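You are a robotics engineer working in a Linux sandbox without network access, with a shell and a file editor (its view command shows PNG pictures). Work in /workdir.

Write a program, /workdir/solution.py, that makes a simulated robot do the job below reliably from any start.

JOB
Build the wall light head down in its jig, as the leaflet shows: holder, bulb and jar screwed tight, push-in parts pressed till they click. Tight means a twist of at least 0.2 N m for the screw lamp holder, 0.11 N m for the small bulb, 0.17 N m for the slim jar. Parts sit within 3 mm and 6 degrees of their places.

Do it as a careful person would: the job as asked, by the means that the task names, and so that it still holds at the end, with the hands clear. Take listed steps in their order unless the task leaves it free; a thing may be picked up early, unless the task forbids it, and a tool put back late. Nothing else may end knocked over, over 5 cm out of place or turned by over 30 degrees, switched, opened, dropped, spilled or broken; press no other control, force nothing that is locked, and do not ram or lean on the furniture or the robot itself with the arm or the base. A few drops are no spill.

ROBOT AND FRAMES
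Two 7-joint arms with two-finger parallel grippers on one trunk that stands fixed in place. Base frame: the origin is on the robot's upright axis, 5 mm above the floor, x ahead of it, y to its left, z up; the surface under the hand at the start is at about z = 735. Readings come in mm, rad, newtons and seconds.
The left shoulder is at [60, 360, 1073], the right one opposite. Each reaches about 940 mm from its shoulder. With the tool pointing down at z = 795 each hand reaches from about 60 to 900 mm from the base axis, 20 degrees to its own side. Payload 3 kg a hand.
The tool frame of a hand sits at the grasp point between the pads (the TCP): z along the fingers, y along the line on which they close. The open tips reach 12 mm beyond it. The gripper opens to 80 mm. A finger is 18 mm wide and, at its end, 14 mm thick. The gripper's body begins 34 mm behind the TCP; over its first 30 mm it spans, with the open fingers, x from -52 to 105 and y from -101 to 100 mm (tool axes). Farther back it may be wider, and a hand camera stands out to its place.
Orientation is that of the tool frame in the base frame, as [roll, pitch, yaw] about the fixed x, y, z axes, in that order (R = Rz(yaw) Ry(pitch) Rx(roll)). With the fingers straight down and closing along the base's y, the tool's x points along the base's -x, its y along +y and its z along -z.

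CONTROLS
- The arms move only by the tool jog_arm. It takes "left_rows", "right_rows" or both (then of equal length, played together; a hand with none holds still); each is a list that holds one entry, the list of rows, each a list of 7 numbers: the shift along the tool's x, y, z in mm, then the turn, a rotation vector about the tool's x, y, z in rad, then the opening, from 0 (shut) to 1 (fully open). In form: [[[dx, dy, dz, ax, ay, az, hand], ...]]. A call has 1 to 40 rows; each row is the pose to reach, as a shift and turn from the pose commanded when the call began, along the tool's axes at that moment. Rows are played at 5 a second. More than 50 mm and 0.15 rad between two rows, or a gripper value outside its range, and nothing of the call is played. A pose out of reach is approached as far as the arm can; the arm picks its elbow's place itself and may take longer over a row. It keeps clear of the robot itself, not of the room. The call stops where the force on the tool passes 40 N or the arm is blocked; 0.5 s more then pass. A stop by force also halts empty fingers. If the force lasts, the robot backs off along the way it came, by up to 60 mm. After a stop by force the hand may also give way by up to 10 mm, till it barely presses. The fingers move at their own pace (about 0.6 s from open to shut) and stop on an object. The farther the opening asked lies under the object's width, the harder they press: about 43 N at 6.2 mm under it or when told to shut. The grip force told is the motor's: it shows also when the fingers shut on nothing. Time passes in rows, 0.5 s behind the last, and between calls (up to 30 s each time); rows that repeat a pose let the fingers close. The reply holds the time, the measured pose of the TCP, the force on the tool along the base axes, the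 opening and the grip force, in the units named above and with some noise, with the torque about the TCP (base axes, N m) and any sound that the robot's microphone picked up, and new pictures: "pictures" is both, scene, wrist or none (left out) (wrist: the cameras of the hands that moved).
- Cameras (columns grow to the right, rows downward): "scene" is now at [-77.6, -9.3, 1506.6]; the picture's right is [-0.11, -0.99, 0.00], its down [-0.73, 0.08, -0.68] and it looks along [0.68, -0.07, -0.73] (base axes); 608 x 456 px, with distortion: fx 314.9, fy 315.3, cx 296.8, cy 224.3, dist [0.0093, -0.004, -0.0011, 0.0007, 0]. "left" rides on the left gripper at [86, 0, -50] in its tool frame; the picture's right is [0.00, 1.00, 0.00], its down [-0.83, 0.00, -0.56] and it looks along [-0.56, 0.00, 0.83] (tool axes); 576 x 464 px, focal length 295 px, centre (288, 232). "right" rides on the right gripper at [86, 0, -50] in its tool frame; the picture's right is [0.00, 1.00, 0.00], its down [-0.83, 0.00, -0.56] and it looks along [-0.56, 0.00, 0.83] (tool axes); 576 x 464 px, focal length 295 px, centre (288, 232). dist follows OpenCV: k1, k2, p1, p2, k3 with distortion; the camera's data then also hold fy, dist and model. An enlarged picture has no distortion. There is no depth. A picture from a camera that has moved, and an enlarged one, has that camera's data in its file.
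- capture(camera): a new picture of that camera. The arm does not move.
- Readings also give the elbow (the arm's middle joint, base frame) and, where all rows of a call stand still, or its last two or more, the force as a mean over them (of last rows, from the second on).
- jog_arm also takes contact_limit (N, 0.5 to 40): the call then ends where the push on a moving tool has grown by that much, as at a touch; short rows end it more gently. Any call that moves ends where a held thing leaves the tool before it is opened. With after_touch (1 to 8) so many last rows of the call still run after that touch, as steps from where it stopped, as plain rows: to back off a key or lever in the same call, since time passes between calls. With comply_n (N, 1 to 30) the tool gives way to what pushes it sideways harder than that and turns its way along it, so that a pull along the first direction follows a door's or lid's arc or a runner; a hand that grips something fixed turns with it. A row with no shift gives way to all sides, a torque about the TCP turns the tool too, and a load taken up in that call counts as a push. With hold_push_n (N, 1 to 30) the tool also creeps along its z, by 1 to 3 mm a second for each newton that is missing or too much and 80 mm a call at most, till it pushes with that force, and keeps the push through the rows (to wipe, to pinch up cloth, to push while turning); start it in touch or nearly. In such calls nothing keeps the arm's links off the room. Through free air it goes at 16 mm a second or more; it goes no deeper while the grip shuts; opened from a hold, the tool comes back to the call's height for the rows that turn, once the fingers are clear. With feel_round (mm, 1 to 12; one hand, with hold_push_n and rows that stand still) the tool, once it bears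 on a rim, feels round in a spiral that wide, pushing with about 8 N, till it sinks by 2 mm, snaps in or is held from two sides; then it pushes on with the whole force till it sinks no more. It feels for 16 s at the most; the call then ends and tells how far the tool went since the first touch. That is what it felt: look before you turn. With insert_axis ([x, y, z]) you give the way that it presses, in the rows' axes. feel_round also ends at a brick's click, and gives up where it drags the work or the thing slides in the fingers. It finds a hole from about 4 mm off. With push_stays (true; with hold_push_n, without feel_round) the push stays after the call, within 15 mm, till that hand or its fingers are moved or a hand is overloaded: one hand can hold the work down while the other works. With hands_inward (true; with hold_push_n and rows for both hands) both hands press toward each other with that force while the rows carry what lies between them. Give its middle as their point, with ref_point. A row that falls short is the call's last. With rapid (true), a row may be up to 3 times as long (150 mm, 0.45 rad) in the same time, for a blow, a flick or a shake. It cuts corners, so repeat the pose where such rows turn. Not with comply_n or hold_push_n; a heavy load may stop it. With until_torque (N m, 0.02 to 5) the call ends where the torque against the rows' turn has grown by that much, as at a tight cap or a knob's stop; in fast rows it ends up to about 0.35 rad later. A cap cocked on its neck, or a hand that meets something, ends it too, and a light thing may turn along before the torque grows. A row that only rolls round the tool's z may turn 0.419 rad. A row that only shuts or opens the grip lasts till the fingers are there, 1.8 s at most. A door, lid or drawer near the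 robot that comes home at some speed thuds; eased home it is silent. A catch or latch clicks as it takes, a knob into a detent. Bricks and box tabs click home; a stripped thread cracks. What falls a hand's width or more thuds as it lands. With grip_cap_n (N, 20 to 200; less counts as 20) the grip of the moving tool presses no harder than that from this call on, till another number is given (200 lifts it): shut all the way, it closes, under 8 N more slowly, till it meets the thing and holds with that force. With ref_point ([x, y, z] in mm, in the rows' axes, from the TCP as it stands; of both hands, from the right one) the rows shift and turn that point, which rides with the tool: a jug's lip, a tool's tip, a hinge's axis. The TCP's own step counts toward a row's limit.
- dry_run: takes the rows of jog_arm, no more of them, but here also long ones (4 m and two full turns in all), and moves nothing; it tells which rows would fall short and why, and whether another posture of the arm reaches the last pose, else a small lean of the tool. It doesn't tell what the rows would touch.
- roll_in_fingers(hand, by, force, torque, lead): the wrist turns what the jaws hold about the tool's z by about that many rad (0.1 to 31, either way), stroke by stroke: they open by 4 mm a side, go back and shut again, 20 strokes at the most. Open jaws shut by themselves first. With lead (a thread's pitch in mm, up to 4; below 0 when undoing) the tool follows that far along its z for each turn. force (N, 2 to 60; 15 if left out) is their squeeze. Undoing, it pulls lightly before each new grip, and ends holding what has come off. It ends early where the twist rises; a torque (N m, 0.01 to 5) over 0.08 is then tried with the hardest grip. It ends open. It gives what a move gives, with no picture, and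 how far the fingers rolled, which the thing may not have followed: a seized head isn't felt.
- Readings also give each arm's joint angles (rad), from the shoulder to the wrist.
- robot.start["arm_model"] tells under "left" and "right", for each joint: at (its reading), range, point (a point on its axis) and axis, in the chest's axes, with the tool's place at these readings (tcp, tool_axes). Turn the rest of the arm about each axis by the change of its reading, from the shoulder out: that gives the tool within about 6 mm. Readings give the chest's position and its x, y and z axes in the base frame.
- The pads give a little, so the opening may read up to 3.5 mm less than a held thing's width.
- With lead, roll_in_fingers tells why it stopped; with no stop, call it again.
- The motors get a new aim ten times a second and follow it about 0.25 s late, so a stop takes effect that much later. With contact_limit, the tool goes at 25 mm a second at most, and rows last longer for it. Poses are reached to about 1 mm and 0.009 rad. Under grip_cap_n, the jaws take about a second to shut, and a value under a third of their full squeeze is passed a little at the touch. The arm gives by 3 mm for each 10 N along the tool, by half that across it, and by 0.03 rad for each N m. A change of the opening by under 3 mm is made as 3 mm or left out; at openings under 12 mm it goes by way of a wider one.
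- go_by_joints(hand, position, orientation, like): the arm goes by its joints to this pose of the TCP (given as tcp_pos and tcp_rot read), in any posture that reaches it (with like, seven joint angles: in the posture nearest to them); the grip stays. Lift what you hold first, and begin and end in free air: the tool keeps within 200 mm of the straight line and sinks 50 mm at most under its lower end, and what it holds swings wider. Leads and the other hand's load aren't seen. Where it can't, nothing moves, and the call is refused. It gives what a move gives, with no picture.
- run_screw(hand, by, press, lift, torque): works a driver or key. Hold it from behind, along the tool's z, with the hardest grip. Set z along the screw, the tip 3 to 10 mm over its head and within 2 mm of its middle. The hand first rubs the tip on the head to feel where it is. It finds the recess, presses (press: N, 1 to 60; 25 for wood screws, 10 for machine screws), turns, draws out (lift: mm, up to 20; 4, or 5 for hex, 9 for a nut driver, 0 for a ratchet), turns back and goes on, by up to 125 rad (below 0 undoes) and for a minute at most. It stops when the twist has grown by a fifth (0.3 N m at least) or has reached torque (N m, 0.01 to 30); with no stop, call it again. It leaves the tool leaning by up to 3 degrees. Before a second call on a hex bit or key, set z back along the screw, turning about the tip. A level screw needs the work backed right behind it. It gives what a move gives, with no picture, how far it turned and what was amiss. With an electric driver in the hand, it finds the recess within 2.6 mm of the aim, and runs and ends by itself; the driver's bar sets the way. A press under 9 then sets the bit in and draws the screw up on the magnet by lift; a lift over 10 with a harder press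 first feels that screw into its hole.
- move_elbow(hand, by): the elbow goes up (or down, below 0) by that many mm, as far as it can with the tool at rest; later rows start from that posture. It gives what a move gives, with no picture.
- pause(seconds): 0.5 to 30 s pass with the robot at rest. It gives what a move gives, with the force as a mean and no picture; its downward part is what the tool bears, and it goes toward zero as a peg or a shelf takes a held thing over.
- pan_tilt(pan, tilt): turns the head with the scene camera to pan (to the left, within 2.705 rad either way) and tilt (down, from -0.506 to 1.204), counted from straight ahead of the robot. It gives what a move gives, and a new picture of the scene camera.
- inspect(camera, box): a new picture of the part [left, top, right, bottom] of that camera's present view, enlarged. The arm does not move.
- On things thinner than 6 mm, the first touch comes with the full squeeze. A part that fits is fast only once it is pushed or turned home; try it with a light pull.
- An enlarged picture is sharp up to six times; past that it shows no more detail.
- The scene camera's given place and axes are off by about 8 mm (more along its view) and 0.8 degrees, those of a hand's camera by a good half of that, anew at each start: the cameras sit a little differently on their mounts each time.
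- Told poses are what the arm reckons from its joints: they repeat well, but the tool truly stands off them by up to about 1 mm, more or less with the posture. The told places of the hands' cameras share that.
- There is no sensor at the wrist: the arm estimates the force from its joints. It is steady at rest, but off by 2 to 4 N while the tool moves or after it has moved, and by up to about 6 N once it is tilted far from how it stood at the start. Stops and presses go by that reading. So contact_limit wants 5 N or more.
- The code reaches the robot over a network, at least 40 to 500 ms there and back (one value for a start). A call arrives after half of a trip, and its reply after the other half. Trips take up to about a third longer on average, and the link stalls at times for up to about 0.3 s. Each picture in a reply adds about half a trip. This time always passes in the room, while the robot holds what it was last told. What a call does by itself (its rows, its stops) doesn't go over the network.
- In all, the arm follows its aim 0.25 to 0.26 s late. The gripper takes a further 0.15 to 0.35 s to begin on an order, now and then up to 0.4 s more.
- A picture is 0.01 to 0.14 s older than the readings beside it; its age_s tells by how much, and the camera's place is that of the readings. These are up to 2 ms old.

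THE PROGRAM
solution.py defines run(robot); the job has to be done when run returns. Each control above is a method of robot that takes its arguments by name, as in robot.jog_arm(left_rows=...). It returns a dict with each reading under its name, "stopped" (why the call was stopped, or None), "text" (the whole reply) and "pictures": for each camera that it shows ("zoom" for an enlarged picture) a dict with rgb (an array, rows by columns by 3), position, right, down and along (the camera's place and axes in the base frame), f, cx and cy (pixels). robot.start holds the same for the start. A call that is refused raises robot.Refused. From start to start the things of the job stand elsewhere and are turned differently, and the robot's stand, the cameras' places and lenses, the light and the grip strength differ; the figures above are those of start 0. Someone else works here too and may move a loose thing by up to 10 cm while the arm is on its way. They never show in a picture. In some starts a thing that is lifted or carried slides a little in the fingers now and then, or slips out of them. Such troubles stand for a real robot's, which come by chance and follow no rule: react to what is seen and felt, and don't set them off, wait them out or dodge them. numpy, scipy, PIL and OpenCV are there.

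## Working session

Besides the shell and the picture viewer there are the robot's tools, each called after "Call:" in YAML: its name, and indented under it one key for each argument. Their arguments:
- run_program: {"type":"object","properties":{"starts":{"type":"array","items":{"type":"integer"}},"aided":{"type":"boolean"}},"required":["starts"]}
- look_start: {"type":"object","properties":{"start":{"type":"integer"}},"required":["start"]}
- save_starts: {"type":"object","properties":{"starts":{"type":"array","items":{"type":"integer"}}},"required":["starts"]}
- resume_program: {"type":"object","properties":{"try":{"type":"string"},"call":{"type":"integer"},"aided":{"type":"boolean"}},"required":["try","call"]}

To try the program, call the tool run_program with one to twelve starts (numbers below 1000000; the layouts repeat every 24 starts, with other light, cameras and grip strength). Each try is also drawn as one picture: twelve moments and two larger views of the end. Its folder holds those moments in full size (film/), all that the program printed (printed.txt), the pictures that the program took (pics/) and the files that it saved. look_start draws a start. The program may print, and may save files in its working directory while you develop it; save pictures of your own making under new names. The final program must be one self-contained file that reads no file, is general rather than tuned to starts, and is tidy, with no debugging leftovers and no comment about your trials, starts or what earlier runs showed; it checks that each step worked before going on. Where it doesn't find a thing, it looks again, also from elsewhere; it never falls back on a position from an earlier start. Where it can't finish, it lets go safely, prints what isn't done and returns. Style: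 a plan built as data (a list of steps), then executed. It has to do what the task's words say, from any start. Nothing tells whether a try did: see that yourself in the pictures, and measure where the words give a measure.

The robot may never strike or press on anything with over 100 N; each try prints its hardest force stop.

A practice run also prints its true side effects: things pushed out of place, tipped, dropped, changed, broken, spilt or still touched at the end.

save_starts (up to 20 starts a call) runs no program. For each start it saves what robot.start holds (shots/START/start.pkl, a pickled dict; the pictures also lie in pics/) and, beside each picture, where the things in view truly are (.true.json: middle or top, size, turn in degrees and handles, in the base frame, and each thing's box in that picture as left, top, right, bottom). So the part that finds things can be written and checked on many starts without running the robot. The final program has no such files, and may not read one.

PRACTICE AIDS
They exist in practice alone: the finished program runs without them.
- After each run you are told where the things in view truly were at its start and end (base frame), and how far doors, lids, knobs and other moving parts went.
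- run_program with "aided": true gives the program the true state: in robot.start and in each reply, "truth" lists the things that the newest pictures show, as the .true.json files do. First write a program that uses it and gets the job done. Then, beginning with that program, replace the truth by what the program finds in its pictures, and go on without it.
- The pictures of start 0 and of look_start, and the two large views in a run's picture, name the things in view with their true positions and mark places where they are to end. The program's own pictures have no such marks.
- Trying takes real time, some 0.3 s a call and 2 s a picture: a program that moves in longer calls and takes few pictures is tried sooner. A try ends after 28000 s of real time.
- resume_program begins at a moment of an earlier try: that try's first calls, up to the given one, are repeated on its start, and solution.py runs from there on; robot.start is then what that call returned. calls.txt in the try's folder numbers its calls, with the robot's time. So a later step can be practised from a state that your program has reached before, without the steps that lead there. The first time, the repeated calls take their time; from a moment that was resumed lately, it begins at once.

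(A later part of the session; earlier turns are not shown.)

```bash
cd /workdir && cat lg; ./lg 027_start99 9 | cut -c1-230 | head -150
```

```text
#!/bin/bash
# lg run [from-step-regex] : compact log
awk -v s="===== step ${2:-0} " 'index($0,s){p=1} p' /workdir/runs/$1/log.txt | grep -vE "${3:- find |ELBOW|# move_elbow|so far.: .[0-9]+, the hardest at [0-9]+ N.. F| res |probe ->|contact_limit.: 7. +F|watch -> True|^ *[0-9]+ +(locate|study|carry_out|pick_up|take|line_up|let_go|is_home|advance) }" | sed -E 's/^ +//; s/  +/ /g' | cut -c1-${4:-200}
611 ===== step 9 connector t=1096 cpu=254
624 m051 connector 3 share 0.78 moved [ 0. -0. -0.4] 0.0deg
624 pick -> (14.23 right <470.4 -296.8 758.6|0.0 0.1 -70.1> (G(w34 t-135 z17) 48.00 <0.0 0.0 0.0|0.0 0.0 0.0>))
624 pick -> (13.18 right <488.8 -290.2 761.8|-4.9 13.6 -173.1> (G(w20 t104 z-3) 38.52 <0.0 0.0 0.0|0.0 0.0 12.6>))
627 m052 connector 1 share 0.85 moved [-0.3 0.6 0.8] 0.2deg
631 grip right 0 -> 19.40 39.20
632 hand_over -> (5.28 right <484.3 240.0 845.3|66.0 -15.1 134.8> G(w20 t24 z41))
632 pass_on (5.28 right <484.3 240.0 845.3|66.0 -15.1 134.8> G(w20 t24 z41))
640 m053 connector 2 share 0.76 moved [0.1 1.9 0.7] 8.3deg
640 hand_over -> (5.29 right <484.3 240.0 845.3|66.6 -14.9 125.7> G(w20 t24 z41))
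640 pass_on (5.29 right <484.3 240.0 845.3|66.6 -14.9 125.7> G(w20 t24 z41))
649 m054 connector 2 share 0.78 moved [-0.2 -0.3 0.4] 0.1deg
653 m055 connector 3 share 0.76 moved [-0.5 0.1 1.1] 0.8deg
659 grip left 0 -> 18.80 39.50
660 grip right 28 -> 28.10 0.10
661 insert (2.36 left <566.1 -71.3 868.4|23.9 2.6 95.7> 8.66) connector
668 WOULD MEET right <709.6 -228.3 935.7|53.6 19.3 5.3>
674 m056 connector 4 share 0.82 moved [ 0.2 -0.5 0.1] 1.5deg
679 m057 connector 4 share 0.75 moved [-0.1 -0.7 1.6] 10.2deg
684 m058 connector 4 share 0.66 moved [-0.4 1.8 -0. ] 9.5deg
689 m059 connector 4 share 0.73 moved [ 0.5 -1.1 1.2] 8.5deg
690 lower connector left 8.66
692 probed <0.4 -0.1 11.3|-0.4 0.0 -0.0>
693 probed <1.7 0.1 10.6|0.3 -0.0 -0.1>
695 probed <1.4 -0.1 10.6|-0.2 -0.3 0.4>
696 probed <1.9 -0.0 10.2|0.0 0.0 -0.3>
698 probed <1.5 0.0 10.1|-0.1 -0.1 -0.2>
699 probed <1.5 0.3 10.0|-0.0 -0.0 0.2>
701 # jog_arm left {'contact_limit': 7} touch F [-1.8 1.1 2.1] w 18.80
701 probed <0.0 0.1 10.4|-0.1 0.3 -0.3>
702 probed <0.3 0.1 10.3|-0.2 0.3 -0.2>
707 probed <-0.6 0.1 10.8|0.1 0.0 0.3>
708 probed <-0.3 0.1 10.7|0.0 0.2 -0.3>
713 probed <-1.0 -0.7 10.5|0.3 0.2 0.1>
714 probed <0.0 -0.7 10.1|0.1 0.4 0.1>
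719 probed <0.6 -1.2 10.1|0.0 0.2 0.2>
720 probed <0.7 -1.1 10.1|0.0 -0.4 -0.3>
721 insert (8.97 left <566.1 -71.5 866.4|31.8 2.9 95.9> 9.95) connector
729 m060 connector 4 share 0.77 moved [-0.1 2.2 -1.4] 11.7deg
734 m061 connector 4 share 0.58 moved [ 1. -1.1 1.8] 9.0deg
739 m062 connector 4 share 0.76 moved [-1.2 0.6 -1.7] 9.1deg
744 m063 connector 4 share 0.60 moved [ 0.9 -0.7 1.1] 9.2deg
745 lower connector left 9.95
748 probed <-0.1 0.1 10.2|-0.2 -0.1 0.0>
749 probed <-0.0 0.0 10.1|0.1 -0.1 0.0>
754 probed <1.5 0.2 10.1|0.1 -0.1 0.1>
755 probed <1.6 0.1 10.1|-0.0 0.3 -0.4>
757 probed <0.9 1.0 10.3|-0.1 0.2 0.3>
758 probed <0.8 1.1 10.3|0.0 0.1 0.2>
761 probed <-0.5 1.2 10.3|0.0 0.2 0.3>
762 probed <-0.4 1.3 10.3|0.1 0.2 0.2>
765 probed <-0.6 0.3 10.4|-0.1 -0.3 -0.3>
766 probed <-0.9 0.4 10.3|-0.0 -0.0 -0.1>
771 probed <0.1 -1.7 10.6|-0.0 -0.0 -0.3>
772 probed <0.6 -1.2 10.5|-0.2 -0.1 0.1>
777 probed <0.7 -0.9 10.9|-0.1 -0.0 -0.4>
778 probed <0.8 -0.7 10.8|0.3 -0.0 0.1>
779 hand_over -> (inf None None None)
779 put_away connector left
779 pick -> (3.64 right <507.6 207.0 784.2|0.0 8.0 -0.0> (G(w20 t-8 z40) 34.00 <0.0 0.0 0.0|0.0 0.0 0.0>))
779 pick -> (3.60 right <506.4 206.3 784.2|6.9 -4.0 -120.0> (G(w20 t-8 z40) 34.00 <0.0 0.0 0.0|0.0 0.0 0.0>))
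779 pick -> (3.59 right <507.2 206.3 784.2|6.9 4.0 -60.0> (G(w20 t-8 z40) 34.00 <0.0 0.0 0.0|0.0 0.0 0.0>))
779 pick -> (3.64 right <507.6 207.0 784.2|0.0 8.0 -0.0> (G(w20 t-8 z40) 34.00 <0.0 0.0 0.0|0.0 0.0 0.0>))
779 pick -> (3.60 right <506.4 206.3 784.2|6.9 -4.0 -120.0> (G(w20 t-8 z40) 34.00 <0.0 0.0 0.0|0.0 0.0 0.0>))
779 pick -> (3.59 right <507.2 206.3 784.2|6.9 4.0 -60.0> (G(w20 t-8 z40) 34.00 <0.0 0.0 0.0|0.0 0.0 0.0>))
779 pick -> (3.69 right <539.0 209.5 784.2|0.0 8.0 -0.0> (G(w20 t-8 z40) 34.00 <0.0 0.0 0.0|0.0 0.0 0.0>))
779 pick -> (3.63 right <537.7 208.8 784.2|6.9 -4.0 -120.0> (G(w20 t-8 z40) 34.00 <0.0 0.0 0.0|0.0 0.0 0.0>))
779 pick -> (3.63 right <538.5 208.8 784.2|6.9 4.0 -60.0> (G(w20 t-8 z40) 34.00 <0.0 0.0 0.0|0.0 0.0 0.0>))
779 pick -> (3.69 right <539.0 209.5 784.2|0.0 8.0 -0.0> (G(w20 t-8 z40) 34.00 <0.0 0.0 0.0|0.0 0.0 0.0>))
779 pick -> (3.63 right <537.7 208.8 784.2|6.9 -4.0 -120.0> (G(w20 t-8 z40) 34.00 <0.0 0.0 0.0|0.0 0.0 0.0>))
779 pick -> (3.63 right <538.5 208.8 784.2|6.9 4.0 -60.0> (G(w20 t-8 z40) 34.00 <0.0 0.0 0.0|0.0 0.0 0.0>))
779 pick -> (5.79 right <437.7 291.6 784.2|0.0 8.0 -0.0> (G(w20 t-8 z40) 34.00 <0.0 0.0 0.0|0.0 0.0 0.0>))
779 pick -> (5.75 right <436.5 290.9 784.2|6.9 -4.0 -120.0> (G(w20 t-8 z40) 34.00 <0.0 0.0 0.0|0.0 0.0 0.0>))
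779 pick -> (5.74 right <437.3 290.9 784.2|6.9 4.0 -60.0> (G(w20 t-8 z40) 34.00 <0.0 0.0 0.0|0.0 0.0 0.0>))
779 pick -> (5.79 right <437.7 291.6 784.2|0.0 8.0 -0.0> (G(w20 t-8 z40) 34.00 <0.0 0.0 0.0|0.0 0.0 0.0>))
779 pick -> (5.75 right <436.5 290.9 784.2|6.9 -4.0 -120.0> (G(w20 t-8 z40) 34.00 <0.0 0.0 0.0|0.0 0.0 0.0>))
779 pick -> (5.74 right <437.3 290.9 784.2|6.9 4.0 -60.0> (G(w20 t-8 z40) 34.00 <0.0 0.0 0.0|0.0 0.0 0.0>))
779 pick -> (4.89 right <501.1 266.8 784.2|0.0 -8.0 180.0> (G(w20 t-8 z40) 34.00 <0.0 0.0 0.0|0.0 0.0 0.0>))
779 pick -> (4.83 right <501.5 266.1 784.2|6.9 -4.0 -120.0> (G(w20 t-8 z40) 34.00 <0.0 0.0 0.0|0.0 0.0 0.0>))
779 pick -> (4.83 right <502.4 266.1 784.2|6.9 4.0 -60.0> (G(w20 t-8 z40) 34.00 <0.0 0.0 0.0|0.0 0.0 0.0>))
779 pick -> (4.89 right <501.1 266.8 784.2|-0.0 -8.0 180.0> (G(w20 t-8 z40) 34.00 <0.0 0.0 0.0|0.0 0.0 0.0>))
779 pick -> (4.83 right <501.5 266.1 784.2|6.9 -4.0 -120.0> (G(w20 t-8 z40) 34.00 <0.0 0.0 0.0|0.0 0.0 0.0>))
779 pick -> (4.83 right <502.4 266.1 784.2|6.9 4.0 -60.0> (G(w20 t-8 z40) 34.00 <0.0 0.0 0.0|0.0 0.0 0.0>))
779 pick -> (4.38 right <445.2 9.6 776.6|-20.8 -12.0 -60.0> (G(w20 t24 z41) 34.00 <0.0 0.0 0.0|0.0 0.0 0.0>))
779 pick -> (3.47 right <445.6 7.5 775.1|-0.0 -8.0 180.0> (G(w20 t-8 z40) 34.00 <0.0 0.0 0.0|0.0 0.0 0.0>))
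779 pick -> (4.66 right <445.6 6.0 776.0|13.9 -8.0 -120.0> (G(w20 t-16 z41) 34.00 <0.0 0.0 0.0|0.0 0.0 0.0>))
779 pick -> (3.68 right <445.6 -52.5 775.1|-0.0 -8.0 180.0> (G(w20 t-8 z40) 34.00 <0.0 0.0 0.0|0.0 0.0 0.0>))
779 pick -> (5.03 right <445.6 -54.0 776.0|13.9 -8.0 -120.0> (G(w20 t-16 z41) 34.00 <0.0 0.0 0.0|0.0 0.0 0.0>))
779 pick -> (3.31 right <447.2 97.5 775.1|0.0 8.0 -0.0> (G(w20 t-8 z40) 34.00 <0.0 0.0 0.0|0.0 0.0 0.0>))
779 pick -> (3.40 right <446.8 98.2 775.1|-6.9 4.0 60.0> (G(w20 t-8 z40) 34.00 <0.0 0.0 0.0|0.0 0.0 0.0>))
779 pick -> (3.94 right <446.0 98.2 775.1|-6.9 -4.0 120.0> (G(w20 t-8 z40) 34.00 <0.0 0.0 0.0|0.0 0.0 0.0>))
779 pick -> (3.31 right <447.2 97.5 775.1|0.0 8.0 -0.0> (G(w20 t-8 z40) 34.00 <0.0 0.0 0.0|0.0 0.0 0.0>))
779 put_down -> (3.62 left <508.5 204.0 783.5|23.9 15.9 116.8> None)
779 lay_down (3.62 left <508.5 204.0 783.5|23.9 15.9 116.8> None)
783 # jog_arm left {'contact_limit': 6} touch F [-2. 0.4 0.5] w 18.60
784 grip left 30 -> 29.60 0.10
799 m064 connector 3 share 0.71 moved [-4. 1.2 -1.9] 0.1deg
799 pick -> (3.61 right <503.0 207.9 784.5|6.9 3.8 -61.4> (G(w20 t-8 z40) 34.00 <0.0 0.0 0.0|0.0 0.0 0.0>))
805 m065 connector 1 share 0.80 moved [ 0.7 -0.4 0.4] 0.7deg
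809 grip right 0 -> 18.60 38.60
810 insert (2.48 right <565.9 -68.1 867.6|8.2 0.8 -84.7> 8.27) connector
819 m066 connector 4 share 0.60 moved [ 0.5 0.8 -0.9] 0.4deg
824 m067 connector 4 share 0.59 moved [ 0.2 -0.6 0.8] 2.2deg
824 lower connector right 8.27
829 probed <-0.1 -0.3 7.2|0.2 0.4 0.5>
830 grip right 24 -> 23.80 0.00
839 m068 connector 4 share 0.71 moved [0.8 1. 1.9] 1.2deg
839 verify 0.00 <-0.7 0.2 1.3|-0.2 1.1 0.7>
839 finishing -> (0.45 right <567.1 -68.8 876.9|9.1 0.9 -84.1> G(w0 t-8 z47))
839 press_home (0.45 right <567.1 -68.8 876.9|9.1 0.9 -84.1> G(w0 t-8 z47)) connector
840 grip right 0 -> 0.00 29.60
843 # jog_arm right {'contact_limit': 7} touch F [1.2 0.7 3. ] w 0.00
843 press connector right
844 # jog_arm right {'contact_limit': 15} touch F [1.3 0.3 5. ] w 0.00
845 # jog_arm right {'contact_limit': 24} touch {'heard': 'snap'} F [-2.6 -0.3 5.2] w 0.00
854 m069 connector 4 share 0.73 moved [0.4 0.8 0.3] 1.4deg
854 verify 0.00 <-0.8 -0.0 0.2|-0.2 1.3 0.9>
854 ===== step 10 cover t=1442 cpu=287
866 m070 cover 3 share 0.79 moved [-1.5 1. -0.8] 0.5deg
866 pick -> (2.26 right <551.7 -335.8 787.3|15.4 1.3 94.3> (G(w18.8 t16 z44) 32.80 <0.0 0.0 0.0|0.0 0.0 0.0>))
869 m071 cover 1 share 0.77 moved [0.6 0.3 1. ] 0.7deg
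873 grip right 0 -> 18.00 38.80
874 insert (0.15 right <568.2 -69.9 884.4|16.3 1.4 95.7> 0.00) cover
883 m072 cover 4 share 0.78 moved [-0.8 -0.5 1.1] 0.5deg
888 m073 cover 4 share 0.73 moved [ 0.4 -0.1 -0.5] 0.2deg
893 m074 cover 4 share 0.67 moved [-0.1 -0.3 0.1] 0.3deg
893 lower cover right 0.00
896 # jog_arm right {'contact_limit': 7} touch F [-0.2 0.5 2. ] w 18.00
896 probed <-0.4 0.1 1.4|0.2 0.3 -0.1>
896 press cover right
897 # jog_arm right {'contact_limit': 15} touch F [-0.7 0.4 4.4] w 18.00
898 # jog_arm right {'contact_limit': 24} touch {'heard': 'snap'} F [-0.6 -0.3 3. ] w 18.00
899 grip right 22.80 -> 23.20 0.10
908 m075 cover 4 share 0.78 moved [ 0.6 0.2 -0.5] 0.4deg
908 verify 0.00 <-0.1 0.3 -0.2|-0.4 -0.1 -0.1>
908 ===== step 11 grommet t=1536 cpu=303
923 m076 grommet 3 share 0.71 moved [ 0.3 2.3 -1.9] 0.2deg
923 pick -> (1.14 right <455.0 -236.1 767.7|7.0 2.0 -70.4> (G(w18 t-8 z24) 32.00 <0.0 0.0 0.0|0.0 0.0 0.0>))
926 m077 grommet 1 share 0.71 moved [-0.2 0.1 0.6] 0.4deg
929 grip right 0 -> 16.50 38.60
930 insert (0.19 right <566.8 -68.4 894.6|7.8 -1.3 -99.5> 0.00) grommet
939 m078 grommet 4 share 0.73 moved [ 0.2 -0.3 0.7] 3.0deg
944 m079 grommet 4 share 0.73 moved [0.1 0. 0.1] 0.4deg
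944 lower grommet right 0.00
946 # jog_arm right {'contact_limit': 7} touch F [0.7 0.9 2.6] w 16.80
946 probed <-0.1 0.2 0.8|0.1 0.0 -0.0>
946 press grommet right
947 # jog_arm right {'contact_limit': 15} touch {'heard': 'snap'} F [-0.2 0.8 2.5] w 16.80
948 grip right 22 -> 21.80 0.10
958 m080 grommet 4 share 0.70 moved [ 0.6 -0.2 0.5] 1.0deg
```

```bash
cd /workdir && cat src/80_grasp.py
```

```text
# ---------------------------------------------------------------- choosing grasps

# tool is the pose of the TCP in the part's frame; spare is the most that each finger may stand off before closing.
Grasp = namedtuple("Grasp", "tool width cost spare", defaults=[0, 7])
ALL_ROUND = np.arange(24) * PI / 12
CLOSING_Y, CLOSING_X = (0, PI), (PI / 2, -PI / 2)
TILTS = np.array([0, 8, -8, 16, -16, 24, -24, 32]) * DEG


def from_top(width, tip, spins=ALL_ROUND, tilts=TILTS, at=(0, 0), cost=0.0):
    """Grasps along a part's axis, with the fingertips at the height tip."""
    return [Grasp(shift(*at, tip + 6 * np.cos(tilt) + 9 * abs(np.sin(tilt))) @ turn(spin * Z) @ turn(tilt * Y) @ DOWN
                  @ shift(z=-6), width, cost + 3 * abs(tilt)) for spin in spins for tilt in tilts]


def from_side(width, height, depth, spins=ALL_ROUND, cost=0.0, rolls=(0, PI), tilts=(0, 0.25, -0.25, 0.55)):
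    """Grasps across a part's axis, which lies depth beyond the TCP; unrolled, the camera is at the part's lower end."""
    return [Grasp(shift(z=height) @ turn(spin * Z) @ turn(-PI / 2 * Y) @ DOWN @ turn(roll * Z) @ turn(tilt * Y)
                  @ shift(z=-depth), width, cost + 2 * abs(tilt))
            for spin, roll, tilt in itertools.product(spins, rolls, tilts)]


def by_ends(length, depth, spins=ALL_ROUND):
    return from_side(length, length / 2, depth, spins, 0.5, CLOSING_X)


def by_wall(width, tip, radius, bearings=ALL_ROUND[::2], cost=0.0, spare=7):
    """Grasps from the top with one finger inside a ring."""
    return [grasp._replace(tool=turn(bearing * Z) @ grasp.tool, spare=spare)
            for bearing in bearings for grasp in from_top(width, tip, CLOSING_X, TILTS[:5], (radius, 0), cost)]


def flipped(grasps):
    """The same grasps from below, for a part that has fallen on its head."""
    return [grasp._replace(tool=UPSIDE_DOWN @ grasp.tool, cost=grasp.cost + 2) for grasp in grasps]


GRASPS = {
    "hood": from_top(9.8, 124) + from_top(9.8, 137, cost=1) + from_side(9.8, 120, 5, rolls=[PI], tilts=(0, -0.25)),
    "disc": from_top(26, 8) + flipped([grasp._replace(tool=turn(spin * Z) @ grasp.tool) for spin in ALL_ROUND[::2]
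                                       for grasp in from_top(76, -9, CLOSING_Y, [0], (27, 0))]),
    "spacer": from_top(20, 35) + from_side(20, 10, 5) + from_side(20, 34, 5),
    "lid": (from_top(51.8, 2.5) + from_top(51.8, 8, cost=1) + by_wall(4.7, 6, 23.5, cost=2)
            + flipped(from_top(51.8, -10)) + from_side(51.8, 5, 5)),
    "holder": (from_top(27, 19) + from_side(27, 6, 4) + from_side(27, 2, 8, cost=0.5) + from_side(27, 18, 6)
               + from_side(27, 33, 8) + by_ends(37, 6) + flipped(from_top(27, -15))),
    "sleeve": by_wall(7, 12, 14.5, spare=4.5) + by_ends(22, 24.5),
    "pipe": (by_wall(3, 97, 43.4, [0]) + by_wall(3, 95, 43.4, ALL_ROUND[3::3], cost=1.5)
             + flipped(by_wall(3, -15, 43.4, [2, -2]))
             + [grasp._replace(tool=shift(69) @ grasp.tool)
                for grasp in from_side(40, 20, 30, CLOSING_X, 0, CLOSING_X, (0, 0.25, -0.25))]),
    "connector": (from_top(20, 22, CLOSING_Y) + from_top(20, 26.5, CLOSING_Y, cost=0.3)
                  + [grasp for height, cost in ((6, 0), (0, 0.5), (16, 0), (28, 0.5)) for higher in (0, 1)
                     for grasp in from_side(20, height, 7 + 3.5 * higher, CLOSING_Y, cost + higher)
                     + from_side(14, height, 5 + 5.5 * higher, CLOSING_X, cost + higher)]
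                  + by_ends(34, 7, CLOSING_X + CLOSING_Y) + flipped(from_top(14, -14, CLOSING_X))),
    "cover": (from_top(70, 18, CLOSING_Y) + from_top(18.8, 29.5, at=(0, -14), cost=1)
              + flipped(from_top(44, -18, CLOSING_X) + from_top(70, -18, CLOSING_Y))
              + from_side(70, 12, 6, CLOSING_Y) + from_side(44, 12, 18, CLOSING_X)),
    "grommet": (from_top(18, 11) + from_side(11.6, -2.5, 6) + from_side(11.6, -2.5, 9, cost=0.5)
                + from_side(18, 14, 7) + from_side(18, 22, 9, cost=0.5) + by_ends(26, 8) + flipped(from_top(11.6, -7))),
    "plate": (from_top(3, 82, CLOSING_X, at=(10.5, 10)) + from_top(3, 82, CLOSING_X, at=(10.5, -35), cost=1)
              + [grasp._replace(tool=shift(y=19) @ grasp.tool)
                 for grasp in from_side(5, 65.5, 8, CLOSING_Y, 0, CLOSING_X) if grasp.tool[0, 2] > 0]),
    "pin": (from_top(14, 20) + from_side(6, 3, 7) + from_side(6, 3, 9.5, cost=0.5) + from_side(6, -1.5, 8, cost=1)
            + from_side(14, 21, 8) + from_side(14, 30, 9, cost=0.5) + by_ends(28, 8) + flipped(from_top(6, -11))),
    "bulb": (from_top(31.2, 34) + from_side(13.4, 10, 4) + from_side(13.4, 7, 8, cost=0.5)
             + from_side(31.2, 42, 5)),
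    "jar": (from_top(52, 73) + flipped(from_top(42.6, -14))
            + [grasp for height, depth, cost in ((48, 4, 0), (32, 6, 0.5), (80, 6, 0.5))
               for grasp in from_side(52, height, depth, cost=cost, tilts=(0, 0.25, -0.25))]),
    "collar": from_top(60, 12.5) + flipped(by_wall(21.3, -14, 36.4)),
}
# Where the fingertips press on a part, and how far apart they are.
PRESSES = {
    "hood": from_top(0, 150),
    "disc": from_top(14, 20),
    "spacer": from_top(13, 44),
    "lid": from_top(36, 15),
    "sleeve": from_top(30, 22),
    "pipe": from_top(76, 110),
    "plate": from_top(0, 100, at=(10.5, 0)),
    "connector": from_top(0, 34, CLOSING_Y + CLOSING_X),
    "cover": from_top(0, 28.1, at=(0, 12)),
    "grommet": from_top(0, 26),
    "pin": from_top(0, 28),
    "collar": [grasp for grasp in from_side(65, 18.8, 12, tilts=(0.25, -0.25, 0.42, -0.42)) if grasp.tool[2, 2] < 0],
}
SKEWS = [turn_about(6 * Z, (lean, 0, yaw)) for lean, yaw in
         ((0, 0.22), (0, -0.22), (0, 0.45), (0, -0.45), (0.22, 0), (-0.22, 0))]
READY = 40.0  # how far short of a grasp the hand stops for a last look
SHOVE = 60.0  # how far a part is pushed to get at it
TOPPLING = ("hood", "plate", "grommet", "pin", "bulb")

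Way = namedtuple("Way", "cost arm tool detail")
NO_WAY = Way(np.inf, None, None, None)


def cheapest(ways):
    return min(ways, key=lambda way: way.cost, default=NO_WAY)


def spins_of(part):
    return ALL_ROUND if part.shape.round else np.arange(0, 6.2, SYMMETRY.get(part.name, 2 * PI))


def effort(arm, tools, way=None):
    """What it costs an arm to reach each tool pose, and the pose beside it that way gives."""
    postures, cost = arm.chain.solve(tools)
    if way:
        cost = np.maximum(cost, arm.chain.track([way(tool) for tool in tools], postures, 10)[1])
    for shunned in arm.shunned:
        apart = np.linalg.norm(np.subtract(tools, shunned) / (0.5, 0.5, 0.5, 100), axis=(1, 2))
        cost += 2 * np.maximum(1 - apart / 1.5, 0)
    return postures, cost


class Planner:
    """Finds the ways to bring one part to its home: directly, or from hand to hand."""

    def __init__(self, hands, part, home, step, obstacles):
        self.hands, self.rig, self.bench = hands, hands.rig, hands.bench
        self.part, self.home, self.step, self.obstacles = part, home, step, obstacles
        self.known = {}

    def remembered(self, method, arm, grasp):
        likeness = grasp.tool[2] if self.part.shape.round else grasp.tool.ravel()
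        key = (method, arm, grasp.width, *np.round(likeness, 2))
            self.known[key] = method(arm, grasp).cost

    def delivery(self, arm, grasp):
        """The tool's pose with the part at home, and how far above that the hand has to let go."""
        if grasp.tool[2, 2] > -0.7:
            return NO_WAY
        tools = [self.home @ turn(spin * Z) @ grasp.tool for spin in spins_of(self.part)]
        costs = effort(arm, tools, lambda tool: shift(z=self.step.via[0][2] + 40) @ tool)[1]
        costs += 4 * (self.step.torque > 0 and grasp.tool[2, 2] > -0.995)
        best = NO_WAY
        for k in costs.argsort():
            early = 0.0
            while early <= self.step.fall and costs[k] + 0.2 * early < best.cost:
                hand = hand_at(shift(z=early) @ tools[k], grasp.width + 4)
                room = room_between(hand, self.bench.stack, 4)
                if room > -0.3:
                    cost = (costs[k] + 0.2 * early + 0.2 * (4 - room) + 4 * max(0.9 - room, 0)
                            + 0.4 * (6 - room_between(hand[2:], self.bench.stack, 6)))
                    best = cheapest([best, Way(cost, arm, tools[k], early)])
                if room > 0.9:
                    break
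                early += max(0.5, 1 - room)
        return best

    def partners(self, giver, grasp):
        """The grasps with which the other hand can take the part over and deliver it, the best first."""

        def shut_and_open(hold, spare):
            return hand_at(hold.tool, hold.width - 1)[:2] + hand_at(hold.tool, hold.width + spare)

        giving, ways = shut_and_open(grasp, 8), []
        for other in GRASPS[self.part.name]:
            cost = other.cost + self.remembered(self.delivery, giver.other, other)
            ways.append(Way(cost + 1.5 - abs(other.tool[:3, 1] @ grasp.tool[:3, 1]), giver.other, None, other))
        for way in sorted(ways, key=lambda way: way.cost):
            if np.isfinite(way.cost):
                taking = shut_and_open(way.detail, 12)
                if room_between(giving, taking, 2) > 1.5 and room_between(giving[-1:], taking[-1:], 5) >= 5:
                    yield way

    def partner(self, giver, grasp):
        return next(self.partners(giver, grasp), NO_WAY)

    def hand_over(self, giver, grasp):
        """Where the giving hand holds the part out, and the grasp of the taking one."""
        jig, best = self.bench.jig.place[:3, 3], NO_WAY
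        for partner in itertools.islice(self.partners(giver, grasp), 3):
            link = inv(grasp.tool) @ partner.detail.tool
            apex = turn(swing(unit(Z + link[:3, 2] - 0.01 * X), -Z))
            apex = turn((giver.side * PI / 2 - np.arctan2(-apex[1, 2], -apex[0, 2])) * Z) @ apex
            tools = np.array([pose((x, y, jig[2] + z), turn(yaw * Z) @ turn(lean * Y) @ apex)
                              for x, y, z, yaw, lean in itertools.product(
                                  jig[0] + np.array([-90, -30, 30]), (-240, -120, 0, 120, 240), (110, 180, 260, 340),
                                  (-0.5, 0, 0.5), (0, 0.5, -0.5, 1.3, -1.3))])
            giving, costs = effort(giver, tools)
            taking, more = effort(giver.other, tools @ link, lambda tool: tool @ shift(z=-60))
            nearness = np.maximum(1 - np.linalg.norm(tools[:, :2, 3] - jig[:2], axis=1) / 170, 0)
            costs = partner.cost + (costs + more) / 2 + (tools[:, 2, 3] - jig[2]) / 200 + 6 * nearness
            for k in costs.argsort():
                if costs[k] < best.cost:
                    bodies = [hand_at(tool, 50) + arm.links(tool, joints) for arm, tool, joints in
                              ((giver, tools[k], giving[k]), (giver.other, tools[k] @ link, taking[k]))]
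                    if (room_between(bodies[0] + bodies[1], self.obstacles, 25) >= 25
                            and all(room_between(one, other[3:], 50) >= 50 for one, other in (bodies, bodies[::-1]))):
                        best = Way(costs[k], giver, tools[k], partner.detail)
        return best

    def onward(self, arm, grasp):
        """What it costs to go on from a grasp: to deliver, to hand over, or to put the part down and take it anew."""
        if "best" not in self.known:
            self.known["best"] = min(self.remembered(self.delivery, *pair)
                                     for pair in itertools.product(self.rig.arms, GRASPS[self.part.name]))
        direct = self.remembered(self.delivery, arm, grasp)
        if np.isfinite(direct):
            return direct
        return min(3 + self.remembered(self.partner, arm, grasp), self.known["best"] + 9 + self.part.shape.radius / 10)

    def free_spots(self, arm, spots):
        """Those of the spots that an arm reaches and where there is room for the part, the handiest first."""
        ring = np.array([outward(bearing, 0) for bearing in ALL_ROUND])
        area = np.vstack([ring * r + 6 * Z for r in spread(0, max(self.part.shape.radius, 36), 6)])
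        spots = [spot for spot in spots if min(thing.distance(area + spot, 3) for thing in self.obstacles) >= 3
                 and effort(arm, [pose(spot + 100 * Z, DOWN)])[1][0] < 3]
        return sorted(spots, key=lambda spot: max(norm(spot - each.chain.points[0]) for each in self.rig.arms)
                      - 3 * min(thing.distance(spot[None] + 70 * Z, 70) for thing in self.obstacles))

    def put_down(self, arm, grasp):
        """The tool's pose for laying the part on a free spot, from which it can be taken better."""
        shape = self.part.shape
        rests = [(0, min((resting(shape, attitude @ turn(spin * Z)) for spin in spins_of(self.part)),
                         key=lambda rest: rest[2] @ grasp.tool[:, 2])) for attitude in ATTITUDES[self.part.name]
                 if attitude is not UPRIGHT or self.part.name not in TOPPLING]
        if self.part.name not in CRADLED.values():
            rests.append((100, resting(shape, DOWN @ pose(axes=inv(grasp.tool)))))
        on_boards, on_table = (self.free_spots(arm, spots) for spots in self.bench.spots())
        ways = []
        for spot, (cost, rest), yaw in itertools.product(on_boards[:12:3] + on_table[:9:3], rests, ALL_ROUND[::4]):
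            place = pose(spot) @ turn(yaw * Z) @ rest
            tool = place @ grasp.tool
            if tool[2, 2] < -0.8 and room_between(hand_at(shift(z=4) @ tool, grasp.width + 10), self.obstacles, 3) > 2:
                cost = (cost or min(self.pick(place).cost, 100)) + 1.5 * (spot[2] < self.bench.height + 1)
                ways.append(Way(cost + effort(arm, [tool])[1][0], arm, tool, None))
        return cheapest(ways)

    def finishing(self, grasps):
        """The easiest of the grasps on the part where it stands in the stack."""
        tools = [self.part.place @ grasp.tool for grasp in grasps]
        ways = [Way(cost + grasp.cost, arm, tool, grasp) for arm in self.rig.arms
                for grasp, tool, cost in zip(grasps, tools, effort(arm, tools, lambda tool: shift(z=50) @ tool)[1])]
        best = NO_WAY
        for way in sorted(ways, key=lambda way: way.cost):
            if way.cost < best.cost:
                lowest = shift(z=min(self.home[2, 3] - self.part.place[2, 3], 0)) @ way.tool
                room = room_between(hand_at(lowest, way.detail.width + 4 * (self.step.torque > 0)), self.obstacles, 4)
                best = cheapest([best, way._replace(cost=way.cost + 0.3 * (4 - room) ** 2)])
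        return best

    def room_for(self, tool, opening, needed):
        """The least room on the hand's way down to a grasp; the fingertips may come nearer to the ground."""
        room = 4.0
        for back, up in ((4, 0), (0, 0), (15, 0), (READY, 0), (READY, 30), (READY, 70), (READY, 120), (READY, 170)):
            if room > needed:
                hand = hand_at(shift(z=up) @ tool @ shift(z=-back), opening)
                room = min(room, room_between(hand, self.obstacles, 4) + 2 * (back == 0))
        return room

    def spares_forearm(self, way):
        (joints,), _ = way.arm.chain.solve(way.tool)
        return room_between(way.arm.links(way.tool, joints), self.obstacles, 5) > 0

    def pick(self, place, skews=(UPRIGHT,)):
        """The best way to take the part from a place; a hand that comes askew turns the part as it closes."""
        options = [(grasp, skew) for grasp in GRASPS[self.part.name] for skew in skews
                   if (place @ grasp.tool @ skew)[2, 2] < -0.75]
        tools = [place @ grasp.tool @ skew for grasp, skew in options]
        ways = []
        for arm in self.rig.arms if options else ():
            crowding = max(0, 400 - abs(place[1, 3] - self.hands.parking(arm.other)[1, 3])) ** 3 / 2e6
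            _, costs = effort(arm, tools, lambda at: at @ shift(z=-READY))
            for (grasp, skew), tool, cost in zip(options, tools, costs):
                if np.isfinite(cost):
                    cost += crowding + grasp.cost + 4 * (1 + tool[2, 2]) + 12 * (3 - np.trace(skew[:3, :3]))
                    ways.append(Way(cost + self.onward(arm, grasp), arm, tool, (grasp, skew)))
        best = NO_WAY
        for way in sorted(ways, key=lambda way: way.cost):
            grasp, skew = way.detail
            for spare in sorted({2.5, 4.5, grasp.spare}) if way.cost < best.cost and self.spares_forearm(way) else ():
                opening = min((grasp.width + 18 * norm(skew[1, ::2])) / skew[1, 1] + 2 * spare, WIDEST)
                needed = max(4 - np.sqrt((best.cost - way.cost) / 0.5), -1)
                room = self.room_for(way.tool, opening, needed)
                if room <= needed:
                    break
                cost = way.cost + 0.5 * (4 - room) ** 2 + 0.2 * (7 - spare)
                best = cheapest([best, Way(cost, way.arm, way.tool, (grasp, opening, skew))])
        return best

    def best_pick(self):
        way = self.pick(self.part.place)
        if way.cost > self.known.get("best", 0) + 9:
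            way = cheapest([way, self.pick(self.part.place, SKEWS)])
        return way

    def shove(self):
        """Where shut fingers come down beside a part that cannot be grasped, and the shift that pushes it free."""
        part, ways = self.part, []
        points = apply(part.place, part.shape.points) - part.middle
        for out in (outward(bearing, 0) for bearing in ALL_ROUND[::2]):
            track = [part.at(pose(far * out + 5 * Z) @ part.place) for far in np.linspace(15, SHOVE, 4)]
            if room_between(track, self.obstacles, 1) > 0:
                behind = part.middle + ((points @ out).min() - 22) * out
                tools = np.array([pose(behind + height * Z) @ turn(spin * Z) @ turn(tilt * Y) @ DOWN
                                  for height in (points[:, 2].min() + 18, max(points[:, 2].max() + 2, 18))
                                  for spin in ALL_ROUND[::2] for tilt in (0, 0.35, -0.35)])
                afterwards = min(self.pick(pose(SHOVE * out) @ part.place).cost, 100 + 5 * out[0])
                for arm in self.rig.arms:
                    costs = np.maximum(effort(arm, tools)[1], effort(arm, pose(SHOVE * out) @ tools)[1])
                    ways += [Way(cost + afterwards, arm, tool, (SHOVE + 8) * out) for cost, tool in zip(costs, tools)]
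        for way in sorted(ways, key=lambda way: way.cost):
            if (np.isfinite(way.cost) and self.spares_forearm(way)
                    and all(self.room_for(pose(share * way.detail) @ way.tool, 0, 3) > 3 for share in (0, 0.5, 1))):
                return way
        return NO_WAY
```

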